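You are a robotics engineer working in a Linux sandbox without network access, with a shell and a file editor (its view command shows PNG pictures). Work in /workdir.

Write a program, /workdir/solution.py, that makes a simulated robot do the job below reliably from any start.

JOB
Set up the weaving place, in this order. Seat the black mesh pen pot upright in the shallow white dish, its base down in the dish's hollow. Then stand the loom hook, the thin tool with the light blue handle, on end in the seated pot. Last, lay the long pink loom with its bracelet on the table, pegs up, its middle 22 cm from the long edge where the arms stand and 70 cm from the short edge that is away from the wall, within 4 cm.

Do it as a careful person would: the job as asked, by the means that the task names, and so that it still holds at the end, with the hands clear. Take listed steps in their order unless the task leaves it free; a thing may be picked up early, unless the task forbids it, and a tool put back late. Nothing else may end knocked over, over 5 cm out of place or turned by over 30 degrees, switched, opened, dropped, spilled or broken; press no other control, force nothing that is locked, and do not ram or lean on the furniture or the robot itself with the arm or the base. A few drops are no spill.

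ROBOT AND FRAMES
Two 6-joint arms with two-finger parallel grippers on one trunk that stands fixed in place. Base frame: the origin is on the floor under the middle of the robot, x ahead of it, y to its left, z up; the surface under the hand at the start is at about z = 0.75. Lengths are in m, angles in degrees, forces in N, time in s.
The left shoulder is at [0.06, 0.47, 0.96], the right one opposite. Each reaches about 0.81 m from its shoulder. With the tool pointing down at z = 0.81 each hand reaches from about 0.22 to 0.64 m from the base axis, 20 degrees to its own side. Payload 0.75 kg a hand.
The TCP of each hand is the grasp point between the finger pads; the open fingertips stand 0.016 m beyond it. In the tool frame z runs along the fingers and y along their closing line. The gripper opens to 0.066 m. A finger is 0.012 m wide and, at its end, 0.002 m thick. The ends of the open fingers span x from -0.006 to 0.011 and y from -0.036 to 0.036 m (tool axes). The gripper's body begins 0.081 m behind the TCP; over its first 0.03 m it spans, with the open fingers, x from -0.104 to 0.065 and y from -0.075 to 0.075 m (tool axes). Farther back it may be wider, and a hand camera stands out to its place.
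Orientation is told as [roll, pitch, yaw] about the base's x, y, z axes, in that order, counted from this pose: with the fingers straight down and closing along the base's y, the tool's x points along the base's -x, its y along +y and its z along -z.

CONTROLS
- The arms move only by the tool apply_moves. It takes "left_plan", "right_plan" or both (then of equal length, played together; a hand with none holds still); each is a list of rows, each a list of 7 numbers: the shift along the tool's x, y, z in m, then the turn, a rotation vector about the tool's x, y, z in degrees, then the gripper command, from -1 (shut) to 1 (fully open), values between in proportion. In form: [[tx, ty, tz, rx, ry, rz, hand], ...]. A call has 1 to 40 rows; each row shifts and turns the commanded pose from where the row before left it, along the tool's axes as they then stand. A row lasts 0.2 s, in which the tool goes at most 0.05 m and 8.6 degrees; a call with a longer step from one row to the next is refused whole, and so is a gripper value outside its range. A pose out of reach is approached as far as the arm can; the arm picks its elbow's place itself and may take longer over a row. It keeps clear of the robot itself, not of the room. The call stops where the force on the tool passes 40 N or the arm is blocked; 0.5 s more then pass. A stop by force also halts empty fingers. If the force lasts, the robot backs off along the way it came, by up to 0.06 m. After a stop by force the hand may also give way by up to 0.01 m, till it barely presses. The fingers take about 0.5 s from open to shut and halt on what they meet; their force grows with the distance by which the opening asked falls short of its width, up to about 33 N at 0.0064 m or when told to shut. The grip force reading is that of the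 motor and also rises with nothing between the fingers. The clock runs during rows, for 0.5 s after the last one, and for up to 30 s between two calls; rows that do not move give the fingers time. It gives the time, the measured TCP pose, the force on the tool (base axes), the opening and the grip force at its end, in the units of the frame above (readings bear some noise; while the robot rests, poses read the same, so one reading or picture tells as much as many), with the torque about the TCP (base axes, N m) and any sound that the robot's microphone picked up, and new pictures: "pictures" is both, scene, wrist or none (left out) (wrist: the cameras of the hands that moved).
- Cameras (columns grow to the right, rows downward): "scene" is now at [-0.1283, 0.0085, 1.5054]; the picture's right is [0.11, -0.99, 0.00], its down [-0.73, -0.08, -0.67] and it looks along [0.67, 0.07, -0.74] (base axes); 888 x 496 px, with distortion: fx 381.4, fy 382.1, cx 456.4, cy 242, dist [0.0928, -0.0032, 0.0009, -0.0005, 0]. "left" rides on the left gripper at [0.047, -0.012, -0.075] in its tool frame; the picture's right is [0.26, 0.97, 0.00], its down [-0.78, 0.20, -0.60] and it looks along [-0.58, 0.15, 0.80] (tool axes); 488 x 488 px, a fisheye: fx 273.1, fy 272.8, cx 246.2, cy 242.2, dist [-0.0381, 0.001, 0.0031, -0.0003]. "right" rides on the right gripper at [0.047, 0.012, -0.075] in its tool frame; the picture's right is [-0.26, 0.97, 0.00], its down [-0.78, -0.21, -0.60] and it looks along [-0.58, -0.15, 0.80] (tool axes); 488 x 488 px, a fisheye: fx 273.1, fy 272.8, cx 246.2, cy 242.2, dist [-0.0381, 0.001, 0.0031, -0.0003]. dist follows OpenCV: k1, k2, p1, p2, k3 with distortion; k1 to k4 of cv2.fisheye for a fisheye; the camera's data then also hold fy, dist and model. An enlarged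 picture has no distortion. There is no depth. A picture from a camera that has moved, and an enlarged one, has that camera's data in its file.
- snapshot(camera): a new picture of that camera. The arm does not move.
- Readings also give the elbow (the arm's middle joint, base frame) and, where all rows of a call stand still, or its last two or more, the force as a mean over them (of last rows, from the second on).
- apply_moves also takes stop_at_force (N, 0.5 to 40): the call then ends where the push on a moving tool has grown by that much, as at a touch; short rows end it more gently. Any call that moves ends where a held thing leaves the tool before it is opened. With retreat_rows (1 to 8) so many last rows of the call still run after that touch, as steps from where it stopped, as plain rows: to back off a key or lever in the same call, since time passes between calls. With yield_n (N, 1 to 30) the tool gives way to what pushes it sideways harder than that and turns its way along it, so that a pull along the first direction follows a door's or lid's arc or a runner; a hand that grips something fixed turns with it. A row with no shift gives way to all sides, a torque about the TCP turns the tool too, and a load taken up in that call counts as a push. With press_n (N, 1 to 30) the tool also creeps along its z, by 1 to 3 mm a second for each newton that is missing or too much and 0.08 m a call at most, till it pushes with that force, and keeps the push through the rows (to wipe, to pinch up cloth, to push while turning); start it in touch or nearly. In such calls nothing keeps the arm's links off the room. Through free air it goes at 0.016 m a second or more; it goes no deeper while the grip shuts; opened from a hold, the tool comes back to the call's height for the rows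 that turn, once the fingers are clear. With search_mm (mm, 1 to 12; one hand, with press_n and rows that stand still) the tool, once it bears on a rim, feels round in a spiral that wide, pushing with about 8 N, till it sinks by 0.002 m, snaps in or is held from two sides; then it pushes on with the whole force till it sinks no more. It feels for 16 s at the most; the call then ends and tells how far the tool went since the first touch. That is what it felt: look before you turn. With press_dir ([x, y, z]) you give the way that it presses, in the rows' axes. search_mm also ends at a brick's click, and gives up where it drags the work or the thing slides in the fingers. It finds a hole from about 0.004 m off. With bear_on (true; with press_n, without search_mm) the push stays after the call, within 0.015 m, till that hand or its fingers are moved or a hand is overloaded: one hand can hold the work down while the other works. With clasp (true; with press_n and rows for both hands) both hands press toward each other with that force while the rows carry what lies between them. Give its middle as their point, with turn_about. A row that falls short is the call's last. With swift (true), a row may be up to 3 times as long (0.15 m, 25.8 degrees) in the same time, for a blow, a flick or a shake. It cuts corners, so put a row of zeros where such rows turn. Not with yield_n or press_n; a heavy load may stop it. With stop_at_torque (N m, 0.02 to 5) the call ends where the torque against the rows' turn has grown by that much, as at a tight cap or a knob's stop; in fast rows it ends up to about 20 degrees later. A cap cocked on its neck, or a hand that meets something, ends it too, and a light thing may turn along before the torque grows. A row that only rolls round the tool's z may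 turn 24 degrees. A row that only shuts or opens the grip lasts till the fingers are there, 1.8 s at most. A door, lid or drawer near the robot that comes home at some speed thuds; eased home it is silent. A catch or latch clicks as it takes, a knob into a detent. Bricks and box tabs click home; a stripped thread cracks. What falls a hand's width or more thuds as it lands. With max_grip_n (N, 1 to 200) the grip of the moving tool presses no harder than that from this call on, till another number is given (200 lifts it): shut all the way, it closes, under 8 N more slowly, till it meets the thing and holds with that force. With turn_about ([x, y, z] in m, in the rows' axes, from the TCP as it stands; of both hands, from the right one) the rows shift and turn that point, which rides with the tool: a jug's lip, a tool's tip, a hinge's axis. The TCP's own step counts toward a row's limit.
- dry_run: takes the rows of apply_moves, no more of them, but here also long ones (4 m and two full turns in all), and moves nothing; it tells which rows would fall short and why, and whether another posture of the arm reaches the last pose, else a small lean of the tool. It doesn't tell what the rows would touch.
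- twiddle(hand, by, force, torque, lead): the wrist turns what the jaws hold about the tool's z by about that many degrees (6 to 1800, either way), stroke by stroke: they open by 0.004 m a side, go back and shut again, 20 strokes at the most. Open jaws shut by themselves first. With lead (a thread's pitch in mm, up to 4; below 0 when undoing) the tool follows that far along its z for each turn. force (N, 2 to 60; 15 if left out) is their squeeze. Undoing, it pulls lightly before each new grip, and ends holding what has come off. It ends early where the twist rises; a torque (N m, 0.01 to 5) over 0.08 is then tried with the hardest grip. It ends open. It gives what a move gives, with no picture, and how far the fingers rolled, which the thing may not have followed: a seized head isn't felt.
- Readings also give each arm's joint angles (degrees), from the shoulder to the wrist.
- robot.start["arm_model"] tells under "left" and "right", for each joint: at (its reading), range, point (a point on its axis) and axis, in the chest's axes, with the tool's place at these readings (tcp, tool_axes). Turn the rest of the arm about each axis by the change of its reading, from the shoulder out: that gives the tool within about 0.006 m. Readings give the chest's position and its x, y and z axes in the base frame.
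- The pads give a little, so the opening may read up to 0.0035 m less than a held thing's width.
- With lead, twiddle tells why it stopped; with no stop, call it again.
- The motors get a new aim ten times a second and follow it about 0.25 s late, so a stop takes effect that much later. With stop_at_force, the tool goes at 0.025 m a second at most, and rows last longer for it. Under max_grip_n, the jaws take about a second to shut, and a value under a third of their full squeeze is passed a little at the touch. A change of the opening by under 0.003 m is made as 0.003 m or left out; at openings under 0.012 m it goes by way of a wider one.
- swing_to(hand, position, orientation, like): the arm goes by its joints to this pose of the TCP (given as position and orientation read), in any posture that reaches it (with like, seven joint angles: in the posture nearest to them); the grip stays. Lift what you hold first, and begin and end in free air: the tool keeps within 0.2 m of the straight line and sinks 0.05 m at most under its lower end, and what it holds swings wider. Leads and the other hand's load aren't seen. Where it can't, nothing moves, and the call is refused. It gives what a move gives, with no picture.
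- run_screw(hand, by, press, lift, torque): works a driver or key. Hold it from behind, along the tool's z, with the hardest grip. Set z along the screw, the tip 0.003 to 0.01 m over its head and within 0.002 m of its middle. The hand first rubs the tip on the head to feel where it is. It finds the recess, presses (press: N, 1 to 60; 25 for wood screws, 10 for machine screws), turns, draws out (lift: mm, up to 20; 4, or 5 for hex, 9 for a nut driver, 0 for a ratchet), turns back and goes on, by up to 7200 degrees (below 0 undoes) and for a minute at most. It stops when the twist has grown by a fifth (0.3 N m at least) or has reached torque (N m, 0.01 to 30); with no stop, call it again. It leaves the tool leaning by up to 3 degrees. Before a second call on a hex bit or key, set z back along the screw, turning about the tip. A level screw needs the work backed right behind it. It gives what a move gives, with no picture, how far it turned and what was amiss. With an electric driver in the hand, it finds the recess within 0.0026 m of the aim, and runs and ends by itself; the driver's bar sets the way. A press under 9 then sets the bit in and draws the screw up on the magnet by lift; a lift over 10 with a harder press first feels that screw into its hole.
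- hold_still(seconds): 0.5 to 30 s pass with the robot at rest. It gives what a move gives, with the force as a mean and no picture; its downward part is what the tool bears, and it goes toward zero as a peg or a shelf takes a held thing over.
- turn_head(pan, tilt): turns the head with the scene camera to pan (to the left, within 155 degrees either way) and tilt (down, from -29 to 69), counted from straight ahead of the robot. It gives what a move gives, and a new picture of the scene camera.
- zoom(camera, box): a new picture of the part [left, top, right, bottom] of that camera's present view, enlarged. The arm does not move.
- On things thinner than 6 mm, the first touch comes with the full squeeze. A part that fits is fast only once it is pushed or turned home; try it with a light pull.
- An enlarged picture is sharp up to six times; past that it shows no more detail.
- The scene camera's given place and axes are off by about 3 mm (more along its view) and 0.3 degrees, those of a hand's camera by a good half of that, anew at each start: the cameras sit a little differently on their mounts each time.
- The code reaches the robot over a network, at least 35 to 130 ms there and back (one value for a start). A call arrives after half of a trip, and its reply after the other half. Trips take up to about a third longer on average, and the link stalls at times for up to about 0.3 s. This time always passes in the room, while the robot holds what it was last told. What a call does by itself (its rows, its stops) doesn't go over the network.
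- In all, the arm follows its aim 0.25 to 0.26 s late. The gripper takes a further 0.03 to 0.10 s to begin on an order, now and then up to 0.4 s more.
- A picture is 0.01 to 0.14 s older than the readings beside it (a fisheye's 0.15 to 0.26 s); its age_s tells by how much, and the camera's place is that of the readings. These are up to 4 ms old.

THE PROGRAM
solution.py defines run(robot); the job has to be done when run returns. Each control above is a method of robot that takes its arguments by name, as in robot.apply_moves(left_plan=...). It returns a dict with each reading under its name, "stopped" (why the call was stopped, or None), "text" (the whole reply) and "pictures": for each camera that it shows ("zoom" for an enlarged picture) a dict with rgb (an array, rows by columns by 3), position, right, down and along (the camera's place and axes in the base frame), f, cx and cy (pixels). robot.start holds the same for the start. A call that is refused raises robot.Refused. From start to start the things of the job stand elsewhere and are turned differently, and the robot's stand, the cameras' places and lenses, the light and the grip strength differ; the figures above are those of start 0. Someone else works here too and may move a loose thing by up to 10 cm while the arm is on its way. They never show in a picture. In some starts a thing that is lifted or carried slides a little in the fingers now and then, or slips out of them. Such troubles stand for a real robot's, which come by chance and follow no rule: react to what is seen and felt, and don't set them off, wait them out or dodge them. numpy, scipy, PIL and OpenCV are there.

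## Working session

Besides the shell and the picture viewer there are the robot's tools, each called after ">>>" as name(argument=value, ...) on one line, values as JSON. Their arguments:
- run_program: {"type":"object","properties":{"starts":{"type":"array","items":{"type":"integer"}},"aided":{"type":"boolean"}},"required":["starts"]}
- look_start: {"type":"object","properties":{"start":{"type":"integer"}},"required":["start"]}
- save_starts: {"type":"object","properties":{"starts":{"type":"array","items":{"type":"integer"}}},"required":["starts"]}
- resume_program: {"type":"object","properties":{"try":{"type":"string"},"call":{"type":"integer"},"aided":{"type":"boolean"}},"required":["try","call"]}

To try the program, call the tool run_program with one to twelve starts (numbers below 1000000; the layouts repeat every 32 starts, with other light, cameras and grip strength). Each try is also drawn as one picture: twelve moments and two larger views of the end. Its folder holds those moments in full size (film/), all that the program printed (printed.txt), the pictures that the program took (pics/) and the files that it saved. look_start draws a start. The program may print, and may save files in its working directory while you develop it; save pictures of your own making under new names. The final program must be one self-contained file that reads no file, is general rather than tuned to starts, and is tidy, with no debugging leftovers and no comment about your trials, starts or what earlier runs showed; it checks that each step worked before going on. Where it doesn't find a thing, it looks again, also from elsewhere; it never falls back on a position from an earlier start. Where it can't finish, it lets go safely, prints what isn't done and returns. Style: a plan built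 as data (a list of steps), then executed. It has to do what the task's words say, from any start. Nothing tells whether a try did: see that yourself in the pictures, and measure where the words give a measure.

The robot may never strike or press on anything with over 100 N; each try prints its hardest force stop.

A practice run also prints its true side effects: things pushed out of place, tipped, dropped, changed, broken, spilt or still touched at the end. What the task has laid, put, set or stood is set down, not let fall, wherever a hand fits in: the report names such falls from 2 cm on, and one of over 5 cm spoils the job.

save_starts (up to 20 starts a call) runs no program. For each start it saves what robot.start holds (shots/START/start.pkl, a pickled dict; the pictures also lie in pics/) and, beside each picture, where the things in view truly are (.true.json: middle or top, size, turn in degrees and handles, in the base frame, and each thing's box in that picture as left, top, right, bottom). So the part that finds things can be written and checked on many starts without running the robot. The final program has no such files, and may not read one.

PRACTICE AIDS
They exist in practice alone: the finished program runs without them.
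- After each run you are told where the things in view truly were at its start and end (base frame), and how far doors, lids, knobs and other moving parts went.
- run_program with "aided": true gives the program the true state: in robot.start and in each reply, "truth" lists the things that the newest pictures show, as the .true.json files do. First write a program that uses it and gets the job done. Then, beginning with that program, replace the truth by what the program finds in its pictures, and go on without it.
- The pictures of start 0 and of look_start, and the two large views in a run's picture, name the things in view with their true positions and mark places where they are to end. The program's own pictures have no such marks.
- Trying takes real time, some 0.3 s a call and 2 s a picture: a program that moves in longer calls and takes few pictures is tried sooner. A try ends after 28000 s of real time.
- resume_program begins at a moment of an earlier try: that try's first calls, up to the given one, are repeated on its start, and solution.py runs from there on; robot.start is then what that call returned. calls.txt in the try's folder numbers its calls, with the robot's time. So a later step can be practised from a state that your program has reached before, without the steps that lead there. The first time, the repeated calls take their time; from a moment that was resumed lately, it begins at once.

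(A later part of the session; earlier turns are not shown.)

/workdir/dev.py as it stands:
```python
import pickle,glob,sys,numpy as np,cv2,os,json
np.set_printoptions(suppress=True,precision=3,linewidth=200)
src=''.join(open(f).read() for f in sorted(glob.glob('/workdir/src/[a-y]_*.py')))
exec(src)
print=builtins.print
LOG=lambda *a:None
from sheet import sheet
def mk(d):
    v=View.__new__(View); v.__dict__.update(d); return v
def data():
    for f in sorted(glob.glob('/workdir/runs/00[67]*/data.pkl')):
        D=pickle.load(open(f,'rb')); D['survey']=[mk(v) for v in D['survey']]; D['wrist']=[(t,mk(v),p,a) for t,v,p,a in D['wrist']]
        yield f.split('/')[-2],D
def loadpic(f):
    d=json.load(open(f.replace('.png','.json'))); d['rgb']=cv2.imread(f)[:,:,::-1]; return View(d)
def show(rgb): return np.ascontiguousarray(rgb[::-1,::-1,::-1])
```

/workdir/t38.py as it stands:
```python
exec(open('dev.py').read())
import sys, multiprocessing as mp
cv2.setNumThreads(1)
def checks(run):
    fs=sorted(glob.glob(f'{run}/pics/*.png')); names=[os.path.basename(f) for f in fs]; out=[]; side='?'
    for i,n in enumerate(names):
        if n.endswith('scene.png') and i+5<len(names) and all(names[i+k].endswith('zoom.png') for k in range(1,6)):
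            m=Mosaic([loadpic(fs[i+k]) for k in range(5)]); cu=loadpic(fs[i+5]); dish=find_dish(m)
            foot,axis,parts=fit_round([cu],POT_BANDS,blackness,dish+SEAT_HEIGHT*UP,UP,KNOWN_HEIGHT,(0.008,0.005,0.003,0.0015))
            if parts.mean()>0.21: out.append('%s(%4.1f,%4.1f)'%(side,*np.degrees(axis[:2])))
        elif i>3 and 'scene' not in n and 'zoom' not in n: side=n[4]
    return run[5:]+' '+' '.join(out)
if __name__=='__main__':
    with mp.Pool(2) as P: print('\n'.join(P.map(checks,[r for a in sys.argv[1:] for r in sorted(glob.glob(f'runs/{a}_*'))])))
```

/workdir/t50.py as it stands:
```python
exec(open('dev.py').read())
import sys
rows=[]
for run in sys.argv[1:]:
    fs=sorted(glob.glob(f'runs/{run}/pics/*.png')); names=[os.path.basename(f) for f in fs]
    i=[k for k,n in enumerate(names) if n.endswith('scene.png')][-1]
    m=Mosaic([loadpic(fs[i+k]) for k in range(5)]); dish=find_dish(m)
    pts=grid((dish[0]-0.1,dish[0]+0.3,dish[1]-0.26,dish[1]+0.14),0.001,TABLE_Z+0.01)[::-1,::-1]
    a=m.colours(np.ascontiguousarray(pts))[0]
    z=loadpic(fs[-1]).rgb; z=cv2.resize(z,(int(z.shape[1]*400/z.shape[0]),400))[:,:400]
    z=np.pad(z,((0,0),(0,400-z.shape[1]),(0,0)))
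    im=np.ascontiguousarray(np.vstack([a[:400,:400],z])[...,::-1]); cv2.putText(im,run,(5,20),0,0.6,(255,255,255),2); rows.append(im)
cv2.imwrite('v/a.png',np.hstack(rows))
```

>>> run_program(starts=[352,384,416,324,325,326,327,328,329,330,331,353])

```text
start 352: the program ran to its end; ended at 208 s after 143 calls; force stops 0; side effects: none; picture: runs/031_start352/film.png
truly, at the start (base frame, m): pen pot middle [0.542, -0.006, 0.799], turned -21.0 degrees; dish top [0.36, 0.025, 0.758], turned -90.0 degrees; loom hook middle [0.328, -0.369, 0.756], turned -74.0 degrees; pot top [0.542, -0.006, 0.754], turned -21.0 degrees; pink peg loom middle [0.37, -0.118, 0.765], turned -27.0 degrees; craft table top [0.58, -0.19, 0.75], turned -90.0 degrees; starburst bracelet middle [0.37, -0.12, 0.774], turned -27.0 degrees; clear bead box middle [0.475, -0.295, 0.76], turned -80.0 degrees; bead scale middle [0.45, 0.535, 0.759], turned 90.0 degrees; bead scale tare button middle [0.536, 0.59, 0.769], slid to -0.0 (shut 0.0, open 0.002); bead dish middle [0.36, 0.025, 0.762], turned -90.0 degrees; bead box lid middle [0.614, -0.27, 0.759], turned to 186.0 degrees (shut 0.0, open 186.0); dial middle [0.66, 0.59, 0.798], turned to 0.0 degrees (shut 0.0, open 355.0); felt dauber middle [0.465, -0.49, 0.782], turned -90.0 degrees; blue lid middle [0.535, 0.385, 0.813], turned -90.0 degrees; kitchen timer middle [0.66, 0.59, 0.767], turned 90.0 degrees
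truly, at the end (base frame, m): pen pot middle [0.36, 0.025, 0.814], turned 7.0 degrees; dish top [0.36, 0.025, 0.758], turned -90.0 degrees; loom hook middle [0.358, 0.029, 0.828], turned -56.0 degrees; pot top [0.361, 0.027, 0.769], turned 7.0 degrees; pink peg loom middle [0.515, -0.046, 0.765], turned -39.0 degrees; craft table top [0.58, -0.19, 0.75], turned -90.0 degrees; pencil middle [0.33, -0.53, 0.753], turned 180.0 degrees; clay pendant middle [0.388, -0.524, 0.753], turned -30.0 degrees; bead bowl middle [0.385, 0.36, 0.773], turned -90.0 degrees; felt dauber middle [0.465, -0.49, 0.782], turned -90.0 degrees; clay pendant middle [0.37, -0.604, 0.753], turned -130.0 degrees; bead scale middle [0.45, 0.535, 0.759], turned 90.0 degrees; gel pot lid middle [0.375, -0.675, 0.775], turned 90.0 degrees; blue lid middle [0.535, 0.385, 0.813], turned -90.0 degrees; pot of glazing gel middle [0.375, -0.675, 0.763], turned 90.0 degrees; tub of blue beads middle [0.535, 0.385, 0.783], turned -90.0 degrees
truly, parts that move: bead scale tare button slides from 0 (shut) to 2 (open) mm: -0 at the start, -0 to -0 on the way, -0 at the end; bead box lid turns from 0 (shut) to 186 (open) degrees: 186 at the start, 186 to 186 on the way, 186 at the end; dial turns from 0 (shut) to 355 (open) degrees: 0 at the start, 0 to 0 on the way, 0 at the end; ink pad lid turns from 0 (shut) to 180 (open) degrees: 180 at the start, 180 to 180 on the way, 180 at the end; count key slides from 0 (shut) to 2 (open) mm: -0 at the start, -0 to -0 on the way, -0 at the end; clear key slides from 0 (shut) to 2 (open) mm: -0 at the start, -0 to -0 on the way, -0 at the end
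Going to seat the pen pot in the dish.
Trouble: the pot is no longer where it was
Going to seat the pen pot in the dish.
Going to stand the loom hook in the pot.
Going to lay the loom in its place.

start 384: the program ran to its end; ended at 185 s after 127 calls; force stops 0; side effects: none; picture: runs/031_start384/film.png
truly, at the start (base frame, m): pen pot middle [0.542, -0.006, 0.799], turned -21.0 degrees; dish top [0.36, 0.025, 0.758], turned -90.0 degrees; loom hook middle [0.328, -0.369, 0.756], turned -74.0 degrees; pink peg loom middle [0.37, -0.118, 0.765], turned -27.0 degrees; craft table top [0.58, -0.19, 0.75], turned -90.0 degrees; bead scale middle [0.45, 0.535, 0.759], turned 90.0 degrees; starburst bracelet middle [0.37, -0.12, 0.774], turned -27.0 degrees; bead scale tare button middle [0.536, 0.59, 0.769], slid to -0.0 (shut 0.0, open 0.002); clear bead box middle [0.475, -0.295, 0.76], turned -80.0 degrees; dial middle [0.66, 0.59, 0.798], turned to 0.0 degrees (shut 0.0, open 355.0); blue lid middle [0.535, 0.385, 0.813], turned -90.0 degrees; bead dish middle [0.36, 0.025, 0.762], turned -90.0 degrees; kitchen timer middle [0.66, 0.59, 0.767], turned 90.0 degrees; bead box lid middle [0.614, -0.27, 0.759], turned to 186.0 degrees (shut 0.0, open 186.0); bead bowl middle [0.385, 0.36, 0.773], turned -90.0 degrees; felt dauber middle [0.465, -0.49, 0.782], turned -90.0 degrees
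truly, at the end (base frame, m): pen pot middle [0.36, 0.025, 0.814], turned -2.0 degrees; dish top [0.361, 0.025, 0.758], turned -90.0 degrees; loom hook middle [0.359, 0.031, 0.828], turned -56.0 degrees; pot top [0.362, 0.025, 0.769], turned -2.0 degrees; pink peg loom middle [0.517, -0.038, 0.765], turned -35.0 degrees; craft table top [0.58, -0.19, 0.75], turned -90.0 degrees; pencil middle [0.33, -0.53, 0.753], turned 180.0 degrees; clay pendant middle [0.388, -0.524, 0.753], turned -30.0 degrees; bead bowl middle [0.385, 0.36, 0.773], turned -90.0 degrees; felt dauber middle [0.465, -0.49, 0.782], turned -90.0 degrees; clay pendant middle [0.37, -0.604, 0.753], turned -130.0 degrees; bead scale middle [0.45, 0.535, 0.759], turned 90.0 degrees; blue lid middle [0.535, 0.385, 0.813], turned -90.0 degrees; gel pot lid middle [0.375, -0.675, 0.775], turned 90.0 degrees; pot of glazing gel middle [0.375, -0.675, 0.763], turned 90.0 degrees; tub of blue beads middle [0.535, 0.385, 0.783], turned -90.0 degrees
truly, parts that move: bead scale tare button slides from 0 (shut) to 2 (open) mm: -0 at the start, -0 to -0 on the way, -0 at the end; dial turns from 0 (shut) to 355 (open) degrees: 0 at the start, 0 to 0 on the way, 0 at the end; bead box lid turns from 0 (shut) to 186 (open) degrees: 186 at the start, 186 to 186 on the way, 186 at the end; ink pad lid turns from 0 (shut) to 180 (open) degrees: 180 at the start, 180 to 180 on the way, 180 at the end; count key slides from 0 (shut) to 2 (open) mm: -0 at the start, -0 to -0 on the way, -0 at the end; clear key slides from 0 (shut) to 2 (open) mm: -0 at the start, -0 to -0 on the way, -0 at the end
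Going to seat the pen pot in the dish.
Going to stand the loom hook in the pot.
Going to lay the loom in its place.

start 416: the program ran to its end; ended at 181 s after 127 calls; force stops 0; side effects: none; picture: runs/031_start416/film.png
truly, at the start (base frame, m): pen pot middle [0.542, -0.006, 0.799], turned -21.0 degrees; dish top [0.36, 0.025, 0.758], turned -90.0 degrees; loom hook middle [0.328, -0.369, 0.756], turned -74.0 degrees; pink peg loom middle [0.37, -0.118, 0.765], turned -27.0 degrees; craft table top [0.58, -0.19, 0.75], turned -90.0 degrees; count key middle [0.434, 0.148, 0.78], slid to -0.0 (shut 0.0, open 0.002); rubber band middle [0.325, 0.102, 0.751]; rubber band middle [0.354, 0.102, 0.751]; rubber band middle [0.328, 0.124, 0.751]; rubber band middle [0.354, 0.124, 0.751]; rubber band middle [0.353, 0.145, 0.751]; rubber band middle [0.326, 0.147, 0.751]; clear key middle [0.436, 0.18, 0.78], slid to -0.0 (shut 0.0, open 0.002); bead dish middle [0.36, 0.025, 0.762], turned -90.0 degrees; band counter middle [0.42, 0.16, 0.764], turned 90.0 degrees; rubber band middle [0.353, 0.169, 0.751]
truly, at the end (base frame, m): pen pot middle [0.36, 0.025, 0.814], turned 1.0 degrees; dish top [0.36, 0.025, 0.758], turned -90.0 degrees; loom hook middle [0.36, 0.033, 0.828], turned -54.0 degrees; pot top [0.359, 0.025, 0.769], turned 1.0 degrees; pink peg loom middle [0.52, -0.039, 0.765], turned -39.0 degrees; craft table top [0.58, -0.19, 0.75], turned -90.0 degrees; pencil middle [0.33, -0.53, 0.753], turned 180.0 degrees; clay pendant middle [0.388, -0.524, 0.753], turned -30.0 degrees; bead bowl middle [0.385, 0.36, 0.773], turned -90.0 degrees; felt dauber middle [0.465, -0.49, 0.782], turned -90.0 degrees; clay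 pendant middle [0.37, -0.604, 0.753], turned -130.0 degrees; bead scale middle [0.45, 0.535, 0.759], turned 90.0 degrees; gel pot lid middle [0.375, -0.675, 0.775], turned 90.0 degrees; blue lid middle [0.535, 0.385, 0.813], turned -90.0 degrees; pot of glazing gel middle [0.375, -0.675, 0.763], turned 90.0 degrees; tub of blue beads middle [0.535, 0.385, 0.783], turned -90.0 degrees
truly, parts that move: count key slides from 0 (shut) to 2 (open) mm: -0 at the start, -0 to -0 on the way, -0 at the end; clear key slides from 0 (shut) to 2 (open) mm: -0 at the start, -0 to -0 on the way, -0 at the end; ink pad lid turns from 0 (shut) to 180 (open) degrees: 180 at the start, 180 to 180 on the way, 180 at the end
Going to seat the pen pot in the dish.
Going to stand the loom hook in the pot.
Going to lay the loom in its place.

start 324: the program ran to its end; ended at 188 s after 127 calls; force stops 0; side effects: none; picture: runs/031_start324/film.png
truly, at the start (base frame, m): pen pot middle [0.607, 0.052, 0.799], turned 35.0 degrees; dish top [0.36, 0.025, 0.758], turned -90.0 degrees; loom hook middle [0.34, -0.365, 0.756], turned 88.0 degrees; pink peg loom middle [0.37, -0.118, 0.765], turned -27.0 degrees; craft table top [0.58, -0.19, 0.75], turned -90.0 degrees; starburst bracelet middle [0.37, -0.12, 0.774], turned -27.0 degrees; letter bead middle [0.404, -0.211, 0.761], turned -65.0 degrees; letter bead middle [0.398, -0.215, 0.761], turned 116.0 degrees; letter bead middle [0.414, -0.21, 0.762], turned -169.0 degrees; letter bead middle [0.422, -0.208, 0.762], turned 10.0 degrees; letter bead middle [0.408, -0.218, 0.761], turned -2.0 degrees; letter bead middle [0.4, -0.223, 0.761], turned -83.0 degrees; letter bead middle [0.416, -0.218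, 0.762], turned -61.0 degrees; letter bead middle [0.403, -0.23, 0.762], turned -88.0 degrees; letter bead middle [0.418, -0.228, 0.762], turned -87.0 degrees; letter bead middle [0.402, -0.238, 0.762], turned 97.0 degrees
truly, at the end (base frame, m): pen pot middle [0.36, 0.025, 0.814], turned 15.0 degrees; dish top [0.361, 0.025, 0.758], turned -91.0 degrees; loom hook middle [0.356, 0.03, 0.828], turned -44.0 degrees; pot top [0.362, 0.024, 0.769], turned 15.0 degrees; pink peg loom middle [0.517, -0.04, 0.765], turned -36.0 degrees; craft table top [0.58, -0.19, 0.75], turned -90.0 degrees; pencil middle [0.33, -0.53, 0.753], turned 180.0 degrees; clay pendant middle [0.388, -0.524, 0.753], turned -30.0 degrees; bead bowl middle [0.385, 0.36, 0.773], turned -90.0 degrees; felt dauber middle [0.465, -0.49, 0.782], turned -90.0 degrees; clay pendant middle [0.37, -0.604, 0.753], turned -130.0 degrees; bead scale middle [0.45, 0.535, 0.759], turned 90.0 degrees; gel pot lid middle [0.375, -0.675, 0.775], turned 90.0 degrees; blue lid middle [0.535, 0.385, 0.813], turned -90.0 degrees; pot of glazing gel middle [0.375, -0.675, 0.763], turned 90.0 degrees; loom band middle [0.425, -0.292, 0.754], turned -81.0 degrees
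truly, parts that move: count key slides from 0 (shut) to 2 (open) mm: -0 at the start, -0 to -0 on the way, -0 at the end; clear key slides from 0 (shut) to 2 (open) mm: -0 at the start, -0 to -0 on the way, -0 at the end; ink pad lid turns from 0 (shut) to 180 (open) degrees: 180 at the start, 180 to 180 on the way, 180 at the end
Going to seat the pen pot in the dish.
Going to stand the loom hook in the pot.
Going to lay the loom in its place.

start 325: the program ran to its end; ended at 177 s after 126 calls; force stops 0; side effects: none; picture: runs/031_start325/film.png
truly, at the start (base frame, m): pen pot middle [0.512, 0.043, 0.799], turned 87.0 degrees; dish top [0.36, -0.025, 0.758], turned -90.0 degrees; loom hook middle [0.34, -0.402, 0.756], turned -90.0 degrees; pot top [0.512, 0.043, 0.754], turned 87.0 degrees; pink peg loom middle [0.37, -0.168, 0.765], turned -27.0 degrees; craft table top [0.58, -0.24, 0.75], turned -90.0 degrees; starburst bracelet middle [0.37, -0.17, 0.774], turned -27.0 degrees; rubber band middle [0.328, 0.074, 0.751]; rubber band middle [0.326, 0.097, 0.751]; rubber band middle [0.325, 0.052, 0.751]; rubber band middle [0.328, 0.121, 0.751]; rubber band middle [0.354, 0.074, 0.751]; rubber band middle [0.353, 0.095, 0.751]; rubber band middle [0.354, 0.052, 0.751]; rubber band middle [0.325, 0.145, 0.751]; count key middle [0.434, 0.098, 0.78], slid to -0.0 (shut 0.0, open 0.002)
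truly, at the end (base frame, m): pen pot middle [0.36, -0.025, 0.814], turned 61.0 degrees; dish top [0.36, -0.025, 0.758], turned -90.0 degrees; loom hook middle [0.356, -0.021, 0.828], turned -33.0 degrees; pot top [0.36, -0.025, 0.769], turned 61.0 degrees; pink peg loom middle [0.52, -0.088, 0.765], turned -40.0 degrees; craft table top [0.58, -0.24, 0.75], turned -90.0 degrees; pencil middle [0.33, -0.58, 0.753], turned 180.0 degrees; clay pendant middle [0.388, -0.574, 0.753], turned -30.0 degrees; bead scale middle [0.45, 0.485, 0.759], turned 90.0 degrees; felt dauber middle [0.465, -0.54, 0.782], turned -90.0 degrees; bead bowl middle [0.385, 0.31, 0.773], turned -90.0 degrees; clay pendant middle [0.37, -0.654, 0.753], turned -130.0 degrees; letter bead middle [0.403, -0.28, 0.762], turned -88.0 degrees; letter bead middle [0.41, -0.282, 0.761], turned -85.0 degrees; letter bead middle [0.4, -0.273, 0.761], turned -83.0 degrees; blue lid middle [0.535, 0.335, 0.813], turned -90.0 degrees
truly, parts that move: count key slides from 0 (shut) to 2 (open) mm: -0 at the start, -0 to -0 on the way, -0 at the end; bead scale tare button slides from 0 (shut) to 2 (open) mm: -0 at the start, -0 to -0 on the way, -0 at the end; clear key slides from 0 (shut) to 2 (open) mm: -0 at the start, -0 to -0 on the way, -0 at the end
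Going to seat the pen pot in the dish.
Going to stand the loom hook in the pot.
Going to lay the loom in its place.

start 326: the program ran to its end; ended at 184 s after 124 calls; force stops 0; side effects: none; picture: runs/031_start326/film.png
truly, at the start (base frame, m): pen pot middle [0.603, 0.067, 0.799], turned 75.0 degrees; dish top [0.41, 0.025, 0.758], turned -90.0 degrees; loom hook middle [0.39, -0.352, 0.756], turned -90.0 degrees; pot top [0.603, 0.067, 0.754], turned 75.0 degrees; pink peg loom middle [0.42, -0.118, 0.765], turned -27.0 degrees; craft table top [0.63, -0.19, 0.75], turned -90.0 degrees; rubber band middle [0.375, 0.102, 0.751]; rubber band middle [0.378, 0.124, 0.751]; rubber band middle [0.376, 0.147, 0.751]; rubber band middle [0.378, 0.171, 0.751]; rubber band middle [0.404, 0.124, 0.751]; rubber band middle [0.404, 0.102, 0.751]; rubber band middle [0.403, 0.145, 0.751]; rubber band middle [0.403, 0.169, 0.751]; rubber band middle [0.375, 0.194, 0.751]; count key middle [0.484, 0.148, 0.78], slid to -0.0 (shut 0.0, open 0.002)
truly, at the end (base frame, m): pen pot middle [0.412, 0.024, 0.814], turned 57.0 degrees; dish top [0.412, 0.024, 0.758], turned -91.0 degrees; loom hook middle [0.41, 0.031, 0.828], turned -59.0 degrees; pot top [0.412, 0.025, 0.769], turned 57.0 degrees; pink peg loom middle [0.568, -0.041, 0.765], turned -39.0 degrees; craft table top [0.63, -0.19, 0.75], turned -90.0 degrees; pencil middle [0.38, -0.53, 0.753], turned 180.0 degrees; clay pendant middle [0.438, -0.525, 0.753], turned -30.0 degrees; bead bowl middle [0.435, 0.36, 0.773], turned -90.0 degrees; clay pendant middle [0.42, -0.604, 0.753], turned -130.0 degrees; felt dauber middle [0.515, -0.49, 0.782], turned -90.0 degrees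; gel pot lid middle [0.425, -0.675, 0.775], turned 90.0 degrees; bead scale middle [0.5, 0.535, 0.759], turned 90.0 degrees; pot of glazing gel middle [0.425, -0.675, 0.763], turned 90.0 degrees; blue lid middle [0.585, 0.385, 0.813], turned -90.0 degrees; rubber band middle [0.377, 0.217, 0.751]
truly, parts that move: count key slides from 0 (shut) to 2 (open) mm: -0 at the start, -0 to -0 on the way, -0 at the end; clear key slides from 0 (shut) to 2 (open) mm: -0 at the start, -0 to -0 on the way, -0 at the end; ink pad lid turns from 0 (shut) to 180 (open) degrees: 180 at the start, 180 to 180 on the way, 180 at the end
Going to seat the pen pot in the dish.
Going to stand the loom hook in the pot.
Going to lay the loom in its place.

start 327: the program ran to its end; ended at 254 s after 184 calls; force stops 0; side effects: none; picture: runs/031_start327/film.png
truly, at the start (base frame, m): pen pot middle [0.485, -0.101, 0.799], turned -62.0 degrees; dish top [0.31, 0.025, 0.758], turned -90.0 degrees; loom hook middle [0.29, -0.352, 0.756], turned -90.0 degrees; pot top [0.485, -0.101, 0.754], turned -62.0 degrees; pink peg loom middle [0.32, -0.118, 0.765], turned -27.0 degrees; craft table top [0.53, -0.19, 0.75], turned -90.0 degrees; clear bead box middle [0.425, -0.295, 0.76], turned -80.0 degrees; loom band middle [0.373, -0.253, 0.765], turned -106.0 degrees; rubber band middle [0.412, -0.313, 0.753]; loom band middle [0.371, -0.256, 0.764], turned -101.0 degrees; loom band middle [0.413, -0.278, 0.753], turned -81.0 degrees; rubber band middle [0.44, -0.274, 0.753]; letter bead middle [0.387, -0.318, 0.755], turned -15.0 degrees; letter bead middle [0.39, -0.327, 0.755], turned -26.0 degrees; loom band middle [0.403, -0.283, 0.754], turned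 -80.0 degrees; rubber band middle [0.416, -0.346, 0.753]
truly, at the end (base frame, m): pen pot middle [0.311, 0.024, 0.814], turned -16.0 degrees; dish top [0.311, 0.024, 0.758], turned -91.0 degrees; loom hook middle [0.307, 0.031, 0.828], turned -41.0 degrees; pot top [0.312, 0.023, 0.769], turned -16.0 degrees; pink peg loom middle [0.471, -0.04, 0.765], turned -40.0 degrees; craft table top [0.53, -0.19, 0.75], turned -90.0 degrees; pencil middle [0.28, -0.53, 0.753], turned 180.0 degrees; felt dauber middle [0.415, -0.49, 0.782], turned -90.0 degrees; clay pendant middle [0.338, -0.524, 0.753], turned -30.0 degrees; bead bowl middle [0.335, 0.36, 0.773], turned -90.0 degrees; bead scale middle [0.4, 0.535, 0.759], turned 90.0 degrees; blue lid middle [0.485, 0.385, 0.813], turned -90.0 degrees; clay pendant middle [0.32, -0.604, 0.753], turned -130.0 degrees; gel pot lid middle [0.325, -0.675, 0.775], turned 90.0 degrees; tub of blue beads middle [0.485, 0.385, 0.783], turned -90.0 degrees; pot of glazing gel middle [0.325, -0.675, 0.763], turned 90.0 degrees
truly, parts that move: ink pad lid turns from 0 (shut) to 180 (open) degrees: 180 at the start, 180 to 180 on the way, 180 at the end; count key slides from 0 (shut) to 2 (open) mm: -0 at the start, -0 to -0 on the way, -0 at the end; clear key slides from 0 (shut) to 2 (open) mm: -0 at the start, -0 to -0 on the way, -0 at the end; press lever turns from 0 (shut) to 62 (open) degrees: -0 at the start, -0 to -0 on the way, -0 at the end
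Going to seat the pen pot in the dish.
Trouble: the pot is no longer where it was
Going to seat the pen pot in the dish.
Going to seat the pen pot in the dish.
Going to stand the loom hook in the pot.
Going to lay the loom in its place.

start 328: the program ran to its end; ended at 174 s after 125 calls; force stops 0; side effects: none; picture: runs/031_start328/film.png
truly, at the start (base frame, m): pen pot middle [0.57, 0.033, 0.799], turned 123.0 degrees; dish top [0.36, 0.025, 0.758], turned -90.0 degrees; loom hook middle [0.336, -0.37, 0.756], turned -116.0 degrees; pot top [0.57, 0.033, 0.754], turned 123.0 degrees; pink peg loom middle [0.37, -0.118, 0.765], turned -27.0 degrees; craft table top [0.58, -0.19, 0.75], turned -90.0 degrees; bead scale middle [0.45, 0.535, 0.759], turned 90.0 degrees; starburst bracelet middle [0.37, -0.12, 0.774], turned -27.0 degrees; bead scale tare button middle [0.536, 0.59, 0.769], slid to -0.0 (shut 0.0, open 0.002); clear bead box middle [0.475, -0.295, 0.76], turned -80.0 degrees; bead dish middle [0.36, 0.025, 0.762], turned -90.0 degrees; dial middle [0.66, 0.59, 0.798], turned to 0.0 degrees (shut 0.0, open 355.0); bead box lid middle [0.614, -0.27, 0.759], turned to 186.0 degrees (shut 0.0, open 186.0); blue lid middle [0.535, 0.385, 0.813], turned -90.0 degrees; kitchen timer middle [0.66, 0.59, 0.767], turned 90.0 degrees; bead bowl middle [0.385, 0.36, 0.773], turned -90.0 degrees
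truly, at the end (base frame, m): pen pot middle [0.36, 0.025, 0.814], turned 109.0 degrees; dish top [0.36, 0.025, 0.758], turned -91.0 degrees; loom hook middle [0.356, 0.029, 0.828], turned -40.0 degrees; pot top [0.361, 0.024, 0.769], turned 109.0 degrees; pink peg loom middle [0.52, -0.045, 0.765], turned -44.0 degrees; craft table top [0.58, -0.19, 0.75], turned -90.0 degrees; pencil middle [0.33, -0.53, 0.753], turned 180.0 degrees; clay pendant middle [0.388, -0.524, 0.753], turned -30.0 degrees; bead bowl middle [0.385, 0.36, 0.773], turned -90.0 degrees; felt dauber middle [0.465, -0.49, 0.782], turned -90.0 degrees; clay pendant middle [0.37, -0.604, 0.753], turned -130.0 degrees; bead scale middle [0.45, 0.535, 0.759], turned 90.0 degrees; gel pot lid middle [0.375, -0.675, 0.775], turned 90.0 degrees; blue lid middle [0.535, 0.385, 0.813], turned -90.0 degrees; pot of glazing gel middle [0.375, -0.675, 0.763], turned 90.0 degrees; tub of blue beads middle [0.535, 0.385, 0.783], turned -90.0 degrees
truly, parts that move: bead scale tare button slides from 0 (shut) to 2 (open) mm: -0 at the start, -0 to -0 on the way, -0 at the end; dial turns from 0 (shut) to 355 (open) degrees: 0 at the start, 0 to 0 on the way, 0 at the end; bead box lid turns from 0 (shut) to 186 (open) degrees: 186 at the start, 186 to 186 on the way, 186 at the end; count key slides from 0 (shut) to 2 (open) mm: -0 at the start, -0 to -0 on the way, -0 at the end; clear key slides from 0 (shut) to 2 (open) mm: -0 at the start, -0 to -0 on the way, -0 at the end; ink pad lid turns from 0 (shut) to 180 (open) degrees: 180 at the start, 180 to 180 on the way, 180 at the end
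Going to seat the pen pot in the dish.
Going to stand the loom hook in the pot.
Going to lay the loom in its place.

start 329: the program ran to its end; ended at 210 s after 153 calls; force stops 0; side effects: none; picture: runs/031_start329/film.png
truly, at the start (base frame, m): pen pot middle [0.565, -0.083, 0.799], turned 63.0 degrees; dish top [0.36, 0.025, 0.758], turned -90.0 degrees; loom hook middle [0.34, -0.352, 0.756], turned -90.0 degrees; pot top [0.565, -0.083, 0.754], turned 63.0 degrees; pink peg loom middle [0.37, -0.118, 0.765], turned -27.0 degrees; craft table top [0.58, -0.19, 0.75], turned -90.0 degrees; count key middle [0.434, 0.148, 0.78], slid to -0.0 (shut 0.0, open 0.002); bead dish middle [0.36, 0.025, 0.762], turned -90.0 degrees; rubber band middle [0.354, 0.102, 0.751]; rubber band middle [0.325, 0.102, 0.751]; rubber band middle [0.354, 0.124, 0.751]; rubber band middle [0.328, 0.124, 0.751]; rubber band middle [0.353, 0.145, 0.751]; clear key middle [0.436, 0.18, 0.78], slid to -0.0 (shut 0.0, open 0.002); band counter middle [0.42, 0.16, 0.764], turned 90.0 degrees; rubber band middle [0.326, 0.147, 0.751]
truly, at the end (base frame, m): pen pot middle [0.36, 0.025, 0.814], turned 91.0 degrees; dish top [0.36, 0.025, 0.758], turned -90.0 degrees; loom hook middle [0.353, 0.026, 0.828], turned -26.0 degrees; pot top [0.361, 0.027, 0.769], turned 91.0 degrees; pink peg loom middle [0.515, -0.048, 0.765], turned -31.0 degrees; craft table top [0.58, -0.19, 0.75], turned -90.0 degrees; pencil middle [0.33, -0.53, 0.753], turned 180.0 degrees; clay pendant middle [0.388, -0.524, 0.753], turned -30.0 degrees; bead bowl middle [0.385, 0.36, 0.773], turned -90.0 degrees; felt dauber middle [0.465, -0.49, 0.782], turned -90.0 degrees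; clay pendant middle [0.37, -0.604, 0.753], turned -130.0 degrees; bead scale middle [0.45, 0.535, 0.759], turned 90.0 degrees; gel pot lid middle [0.375, -0.675, 0.775], turned 90.0 degrees; blue lid middle [0.535, 0.385, 0.813], turned -90.0 degrees; pot of glazing gel middle [0.375, -0.675, 0.763], turned 90.0 degrees; tub of blue beads middle [0.535, 0.385, 0.783], turned -90.0 degrees
truly, parts that move: count key slides from 0 (shut) to 2 (open) mm: -0 at the start, -0 to -0 on the way, -0 at the end; clear key slides from 0 (shut) to 2 (open) mm: -0 at the start, -0 to -0 on the way, -0 at the end; ink pad lid turns from 0 (shut) to 180 (open) degrees: 180 at the start, 180 to 180 on the way, 180 at the end; bead box lid turns from 0 (shut) to 186 (open) degrees: 186 at the start, 186 to 186 on the way, 186 at the end
Going to seat the pen pot in the dish.
Going to stand the loom hook in the pot.
Going to lay the loom in its place.
Trouble: the right arm stopped: stopped in row 10 (right hand): the held thing left the tool; the commanded pose is now the measured one
Going to lay the loom in its place.

start 330: the program ran to its end; ended at 219 s after 153 calls; force stops 0; side effects: none; picture: runs/031_start330/film.png
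truly, at the start (base frame, m): pen pot middle [0.59, 0.043, 0.799], turned -63.0 degrees; dish top [0.41, 0.025, 0.758], turned -90.0 degrees; loom hook middle [0.39, -0.352, 0.756], turned -90.0 degrees; pot top [0.59, 0.043, 0.754], turned -63.0 degrees; pink peg loom middle [0.42, -0.118, 0.765], turned -27.0 degrees; craft table top [0.63, -0.19, 0.75], turned -90.0 degrees; starburst bracelet middle [0.42, -0.12, 0.774], turned -27.0 degrees; rubber band middle [0.376, 0.147, 0.751]; rubber band middle [0.378, 0.124, 0.751]; rubber band middle [0.378, 0.171, 0.751]; rubber band middle [0.375, 0.102, 0.751]; rubber band middle [0.375, 0.194, 0.751]; rubber band middle [0.403, 0.145, 0.751]; rubber band middle [0.404, 0.124, 0.751]; rubber band middle [0.403, 0.169, 0.751]; rubber band middle [0.404, 0.102, 0.751]
truly, at the end (base frame, m): pen pot middle [0.411, 0.024, 0.814], turned -80.0 degrees; dish top [0.412, 0.024, 0.758], turned -90.0 degrees; loom hook middle [0.414, 0.031, 0.828], turned -67.0 degrees; pot top [0.413, 0.024, 0.769], turned -80.0 degrees; pink peg loom middle [0.569, -0.048, 0.765], turned -42.0 degrees; craft table top [0.63, -0.19, 0.75], turned -90.0 degrees; pencil middle [0.38, -0.53, 0.753], turned 180.0 degrees; clay pendant middle [0.438, -0.525, 0.753], turned -30.0 degrees; bead bowl middle [0.435, 0.36, 0.773], turned -90.0 degrees; clay pendant middle [0.42, -0.604, 0.753], turned -130.0 degrees; felt dauber middle [0.515, -0.49, 0.782], turned -90.0 degrees; gel pot lid middle [0.425, -0.675, 0.775], turned 90.0 degrees; bead scale middle [0.5, 0.535, 0.759], turned 90.0 degrees; pot of glazing gel middle [0.425, -0.675, 0.763], turned 90.0 degrees; blue lid middle [0.585, 0.385, 0.813], turned -90.0 degrees; rubber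 band middle [0.377, 0.217, 0.751]
truly, parts that move: count key slides from 0 (shut) to 2 (open) mm: -0 at the start, -0 to -0 on the way, -0 at the end; clear key slides from 0 (shut) to 2 (open) mm: -0 at the start, -0 to -0 on the way, -0 at the end; ink pad lid turns from 0 (shut) to 180 (open) degrees: 180 at the start, 180 to 180 on the way, 180 at the end
Going to seat the pen pot in the dish.
Going to stand the loom hook in the pot.
Going to lay the loom in its place.
Trouble: the right arm stopped: stopped in row 5 (right hand): the held thing left the tool; the commanded pose is now the measured one
Going to lay the loom in its place.

start 331: the program ran to its end; ended at 180 s after 124 calls; force stops 0; side effects: none; picture: runs/031_start331/film.png
truly, at the start (base frame, m): pen pot middle [0.62, 0.084, 0.799], turned 83.0 degrees; dish top [0.36, 0.025, 0.758], turned -90.0 degrees; loom hook middle [0.34, -0.352, 0.756], turned -90.0 degrees; pot top [0.62, 0.084, 0.754], turned 83.0 degrees; pink peg loom middle [0.37, -0.118, 0.765], turned -27.0 degrees; craft table top [0.58, -0.19, 0.75], turned -90.0 degrees; starburst bracelet middle [0.37, -0.12, 0.774], turned -27.0 degrees; bead dish middle [0.36, 0.025, 0.762], turned -90.0 degrees; bead scale middle [0.45, 0.535, 0.759], turned 90.0 degrees; clear bead box middle [0.475, -0.295, 0.76], turned -80.0 degrees; dial middle [0.66, 0.59, 0.798], turned to 0.0 degrees (shut 0.0, open 355.0); kitchen timer middle [0.66, 0.59, 0.767], turned 90.0 degrees; rubber band middle [0.325, 0.102, 0.751]; rubber band middle [0.354, 0.102, 0.751]; rubber band middle [0.328, 0.124, 0.751]; rubber band middle [0.354, 0.124, 0.751]
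truly, at the end (base frame, m): pen pot middle [0.36, 0.025, 0.814], turned 56.0 degrees; dish top [0.36, 0.025, 0.758], turned -90.0 degrees; loom hook middle [0.355, 0.027, 0.828], turned -36.0 degrees; pot top [0.36, 0.025, 0.769], turned 56.0 degrees; pink peg loom middle [0.519, -0.041, 0.765], turned -38.0 degrees; craft table top [0.58, -0.19, 0.75], turned -90.0 degrees; pencil middle [0.33, -0.53, 0.753], turned 180.0 degrees; clay pendant middle [0.388, -0.524, 0.753], turned -30.0 degrees; bead bowl middle [0.385, 0.36, 0.773], turned -90.0 degrees; felt dauber middle [0.465, -0.49, 0.782], turned -90.0 degrees; clay pendant middle [0.37, -0.604, 0.753], turned -130.0 degrees; bead scale middle [0.45, 0.535, 0.759], turned 90.0 degrees; blue lid middle [0.535, 0.385, 0.813], turned -90.0 degrees; gel pot lid middle [0.375, -0.675, 0.775], turned 90.0 degrees; pot of glazing gel middle [0.375, -0.675, 0.763], turned 90.0 degrees; tub of blue beads middle [0.535, 0.385, 0.783], turned -90.0 degrees
truly, parts that move: dial turns from 0 (shut) to 355 (open) degrees: 0 at the start, 0 to 0 on the way, 0 at the end; clear key slides from 0 (shut) to 2 (open) mm: -0 at the start, -0 to -0 on the way, -0 at the end; count key slides from 0 (shut) to 2 (open) mm: -0 at the start, -0 to -0 on the way, -0 at the end; ink pad lid turns from 0 (shut) to 180 (open) degrees: 180 at the start, 180 to 180 on the way, 180 at the end
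Going to seat the pen pot in the dish.
Going to stand the loom hook in the pot.
Going to lay the loom in its place.

start 353: the program ran to its end; ended at 254 s after 167 calls; force stops 0; side effects: none; picture: runs/031_start353/film.png
truly, at the start (base frame, m): pen pot middle [0.522, 0.166, 0.799], turned 99.0 degrees; dish top [0.36, 0.025, 0.758], turned -90.0 degrees; loom hook middle [0.367, -0.431, 0.756], turned -176.0 degrees; pink peg loom middle [0.37, -0.118, 0.765], turned -27.0 degrees; craft table top [0.58, -0.19, 0.75], turned -90.0 degrees; starburst bracelet middle [0.37, -0.12, 0.774], turned -27.0 degrees; bead dish middle [0.36, 0.025, 0.762], turned -90.0 degrees; bead scale middle [0.45, 0.535, 0.759], turned 90.0 degrees; bead scale tare button middle [0.536, 0.59, 0.769], slid to -0.0 (shut 0.0, open 0.002); clear bead box middle [0.475, -0.295, 0.76], turned -80.0 degrees; rubber band middle [0.325, 0.102, 0.751]; rubber band middle [0.354, 0.102, 0.751]; rubber band middle [0.328, 0.124, 0.751]; rubber band middle [0.354, 0.124, 0.751]; count key middle [0.434, 0.148, 0.78], slid to -0.0 (shut 0.0, open 0.002); rubber band middle [0.353, 0.145, 0.751]
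truly, at the end (base frame, m): pen pot middle [0.36, 0.025, 0.814], turned 68.0 degrees; dish top [0.36, 0.025, 0.758], turned -89.0 degrees; loom hook middle [0.358, 0.032, 0.828], turned -46.0 degrees; pot top [0.361, 0.025, 0.769], turned 68.0 degrees; pink peg loom middle [0.517, -0.049, 0.765], turned -45.0 degrees; craft table top [0.58, -0.19, 0.75], turned -90.0 degrees; pencil middle [0.33, -0.53, 0.753], turned 180.0 degrees; clay pendant middle [0.388, -0.524, 0.753], turned -30.0 degrees; bead bowl middle [0.385, 0.36, 0.773], turned -90.0 degrees; felt dauber middle [0.465, -0.49, 0.782], turned -90.0 degrees; clay pendant middle [0.37, -0.604, 0.753], turned -130.0 degrees; bead scale middle [0.45, 0.535, 0.759], turned 90.0 degrees; gel pot lid middle [0.375, -0.675, 0.775], turned 90.0 degrees; blue lid middle [0.535, 0.385, 0.813], turned -90.0 degrees; pot of glazing gel middle [0.375, -0.675, 0.763], turned 90.0 degrees; tub of blue beads middle [0.535, 0.385, 0.783], turned -90.0 degrees
truly, parts that move: bead scale tare button slides from 0 (shut) to 2 (open) mm: -0 at the start, -0 to -0 on the way, -0 at the end; count key slides from 0 (shut) to 2 (open) mm: -0 at the start, -0 to -0 on the way, -0 at the end; clear key slides from 0 (shut) to 2 (open) mm: -0 at the start, -0 to -0 on the way, -0 at the end
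Going to seat the pen pot in the dish.
Going to stand the loom hook in the pot.
Trouble: the hook is held too low to reach the pot's floor
Going to stand the loom hook in the pot.
Going to lay the loom in its place.
```

```bash
cd /workdir && cmp solution.py final_031.py && cmp solution.py runs/031_start353/solution.py && echo "same file as ran" && python lint.py; python t38.py 031; python t50.py 031_start327 031_start330 031_start353; grep -c Trouble runs/031_*/printed.txt
```

```text
same file as ran
031_start324 l(-1.1, 1.7) l(-2.9, 0.1) r(-1.6, 1.6)
031_start325 l( 1.0, 0.4) l( 0.3, 0.1) r( 0.6, 0.4)
031_start326 l(-0.5, 0.2) l(-1.8,-0.7) r(-0.6, 0.3)
031_start327 r(-5.4,-4.3) l(-0.9, 2.6) l(-2.9, 1.7) r(-2.2, 2.5)
031_start328 l( 0.5,-0.0) l(-1.7, 0.2) r(-1.3, 1.8)
031_start329 r(-0.6,-2.3) l(-1.1,-2.9) r(-0.9,-3.4) r(-0.9,-3.4)
031_start330 l(-1.1,-0.9) l(-2.8,-0.2) r(-2.1, 0.9) r(-1.2, 1.5)
031_start331 l( 0.3, 0.0) l(-1.3,-0.6) r( 0.1,-0.4)
031_start352 r(-0.4,-2.5) l(-1.9,-2.5) r(-0.6,-1.8)
031_start353 l(-1.8,-1.1) l(-2.0, 0.6) l(-3.5, 0.1) r(-2.8, 1.6)
031_start384 r(-2.4,-1.0) l(-3.2,-0.2) r(-1.3, 0.1)
031_start416 r( 0.9, 1.2) l(-0.5, 0.6) r( 1.3, 1.1)
runs/031_start324/printed.txt:0
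runs/031_start325/printed.txt:0
runs/031_start326/printed.txt:0
runs/031_start327/printed.txt:1
runs/031_start328/printed.txt:0
runs/031_start329/printed.txt:1
runs/031_start330/printed.txt:1
runs/031_start331/printed.txt:0
runs/031_start352/printed.txt:1
runs/031_start353/printed.txt:1
runs/031_start384/printed.txt:0
runs/031_start416/printed.txt:0
```

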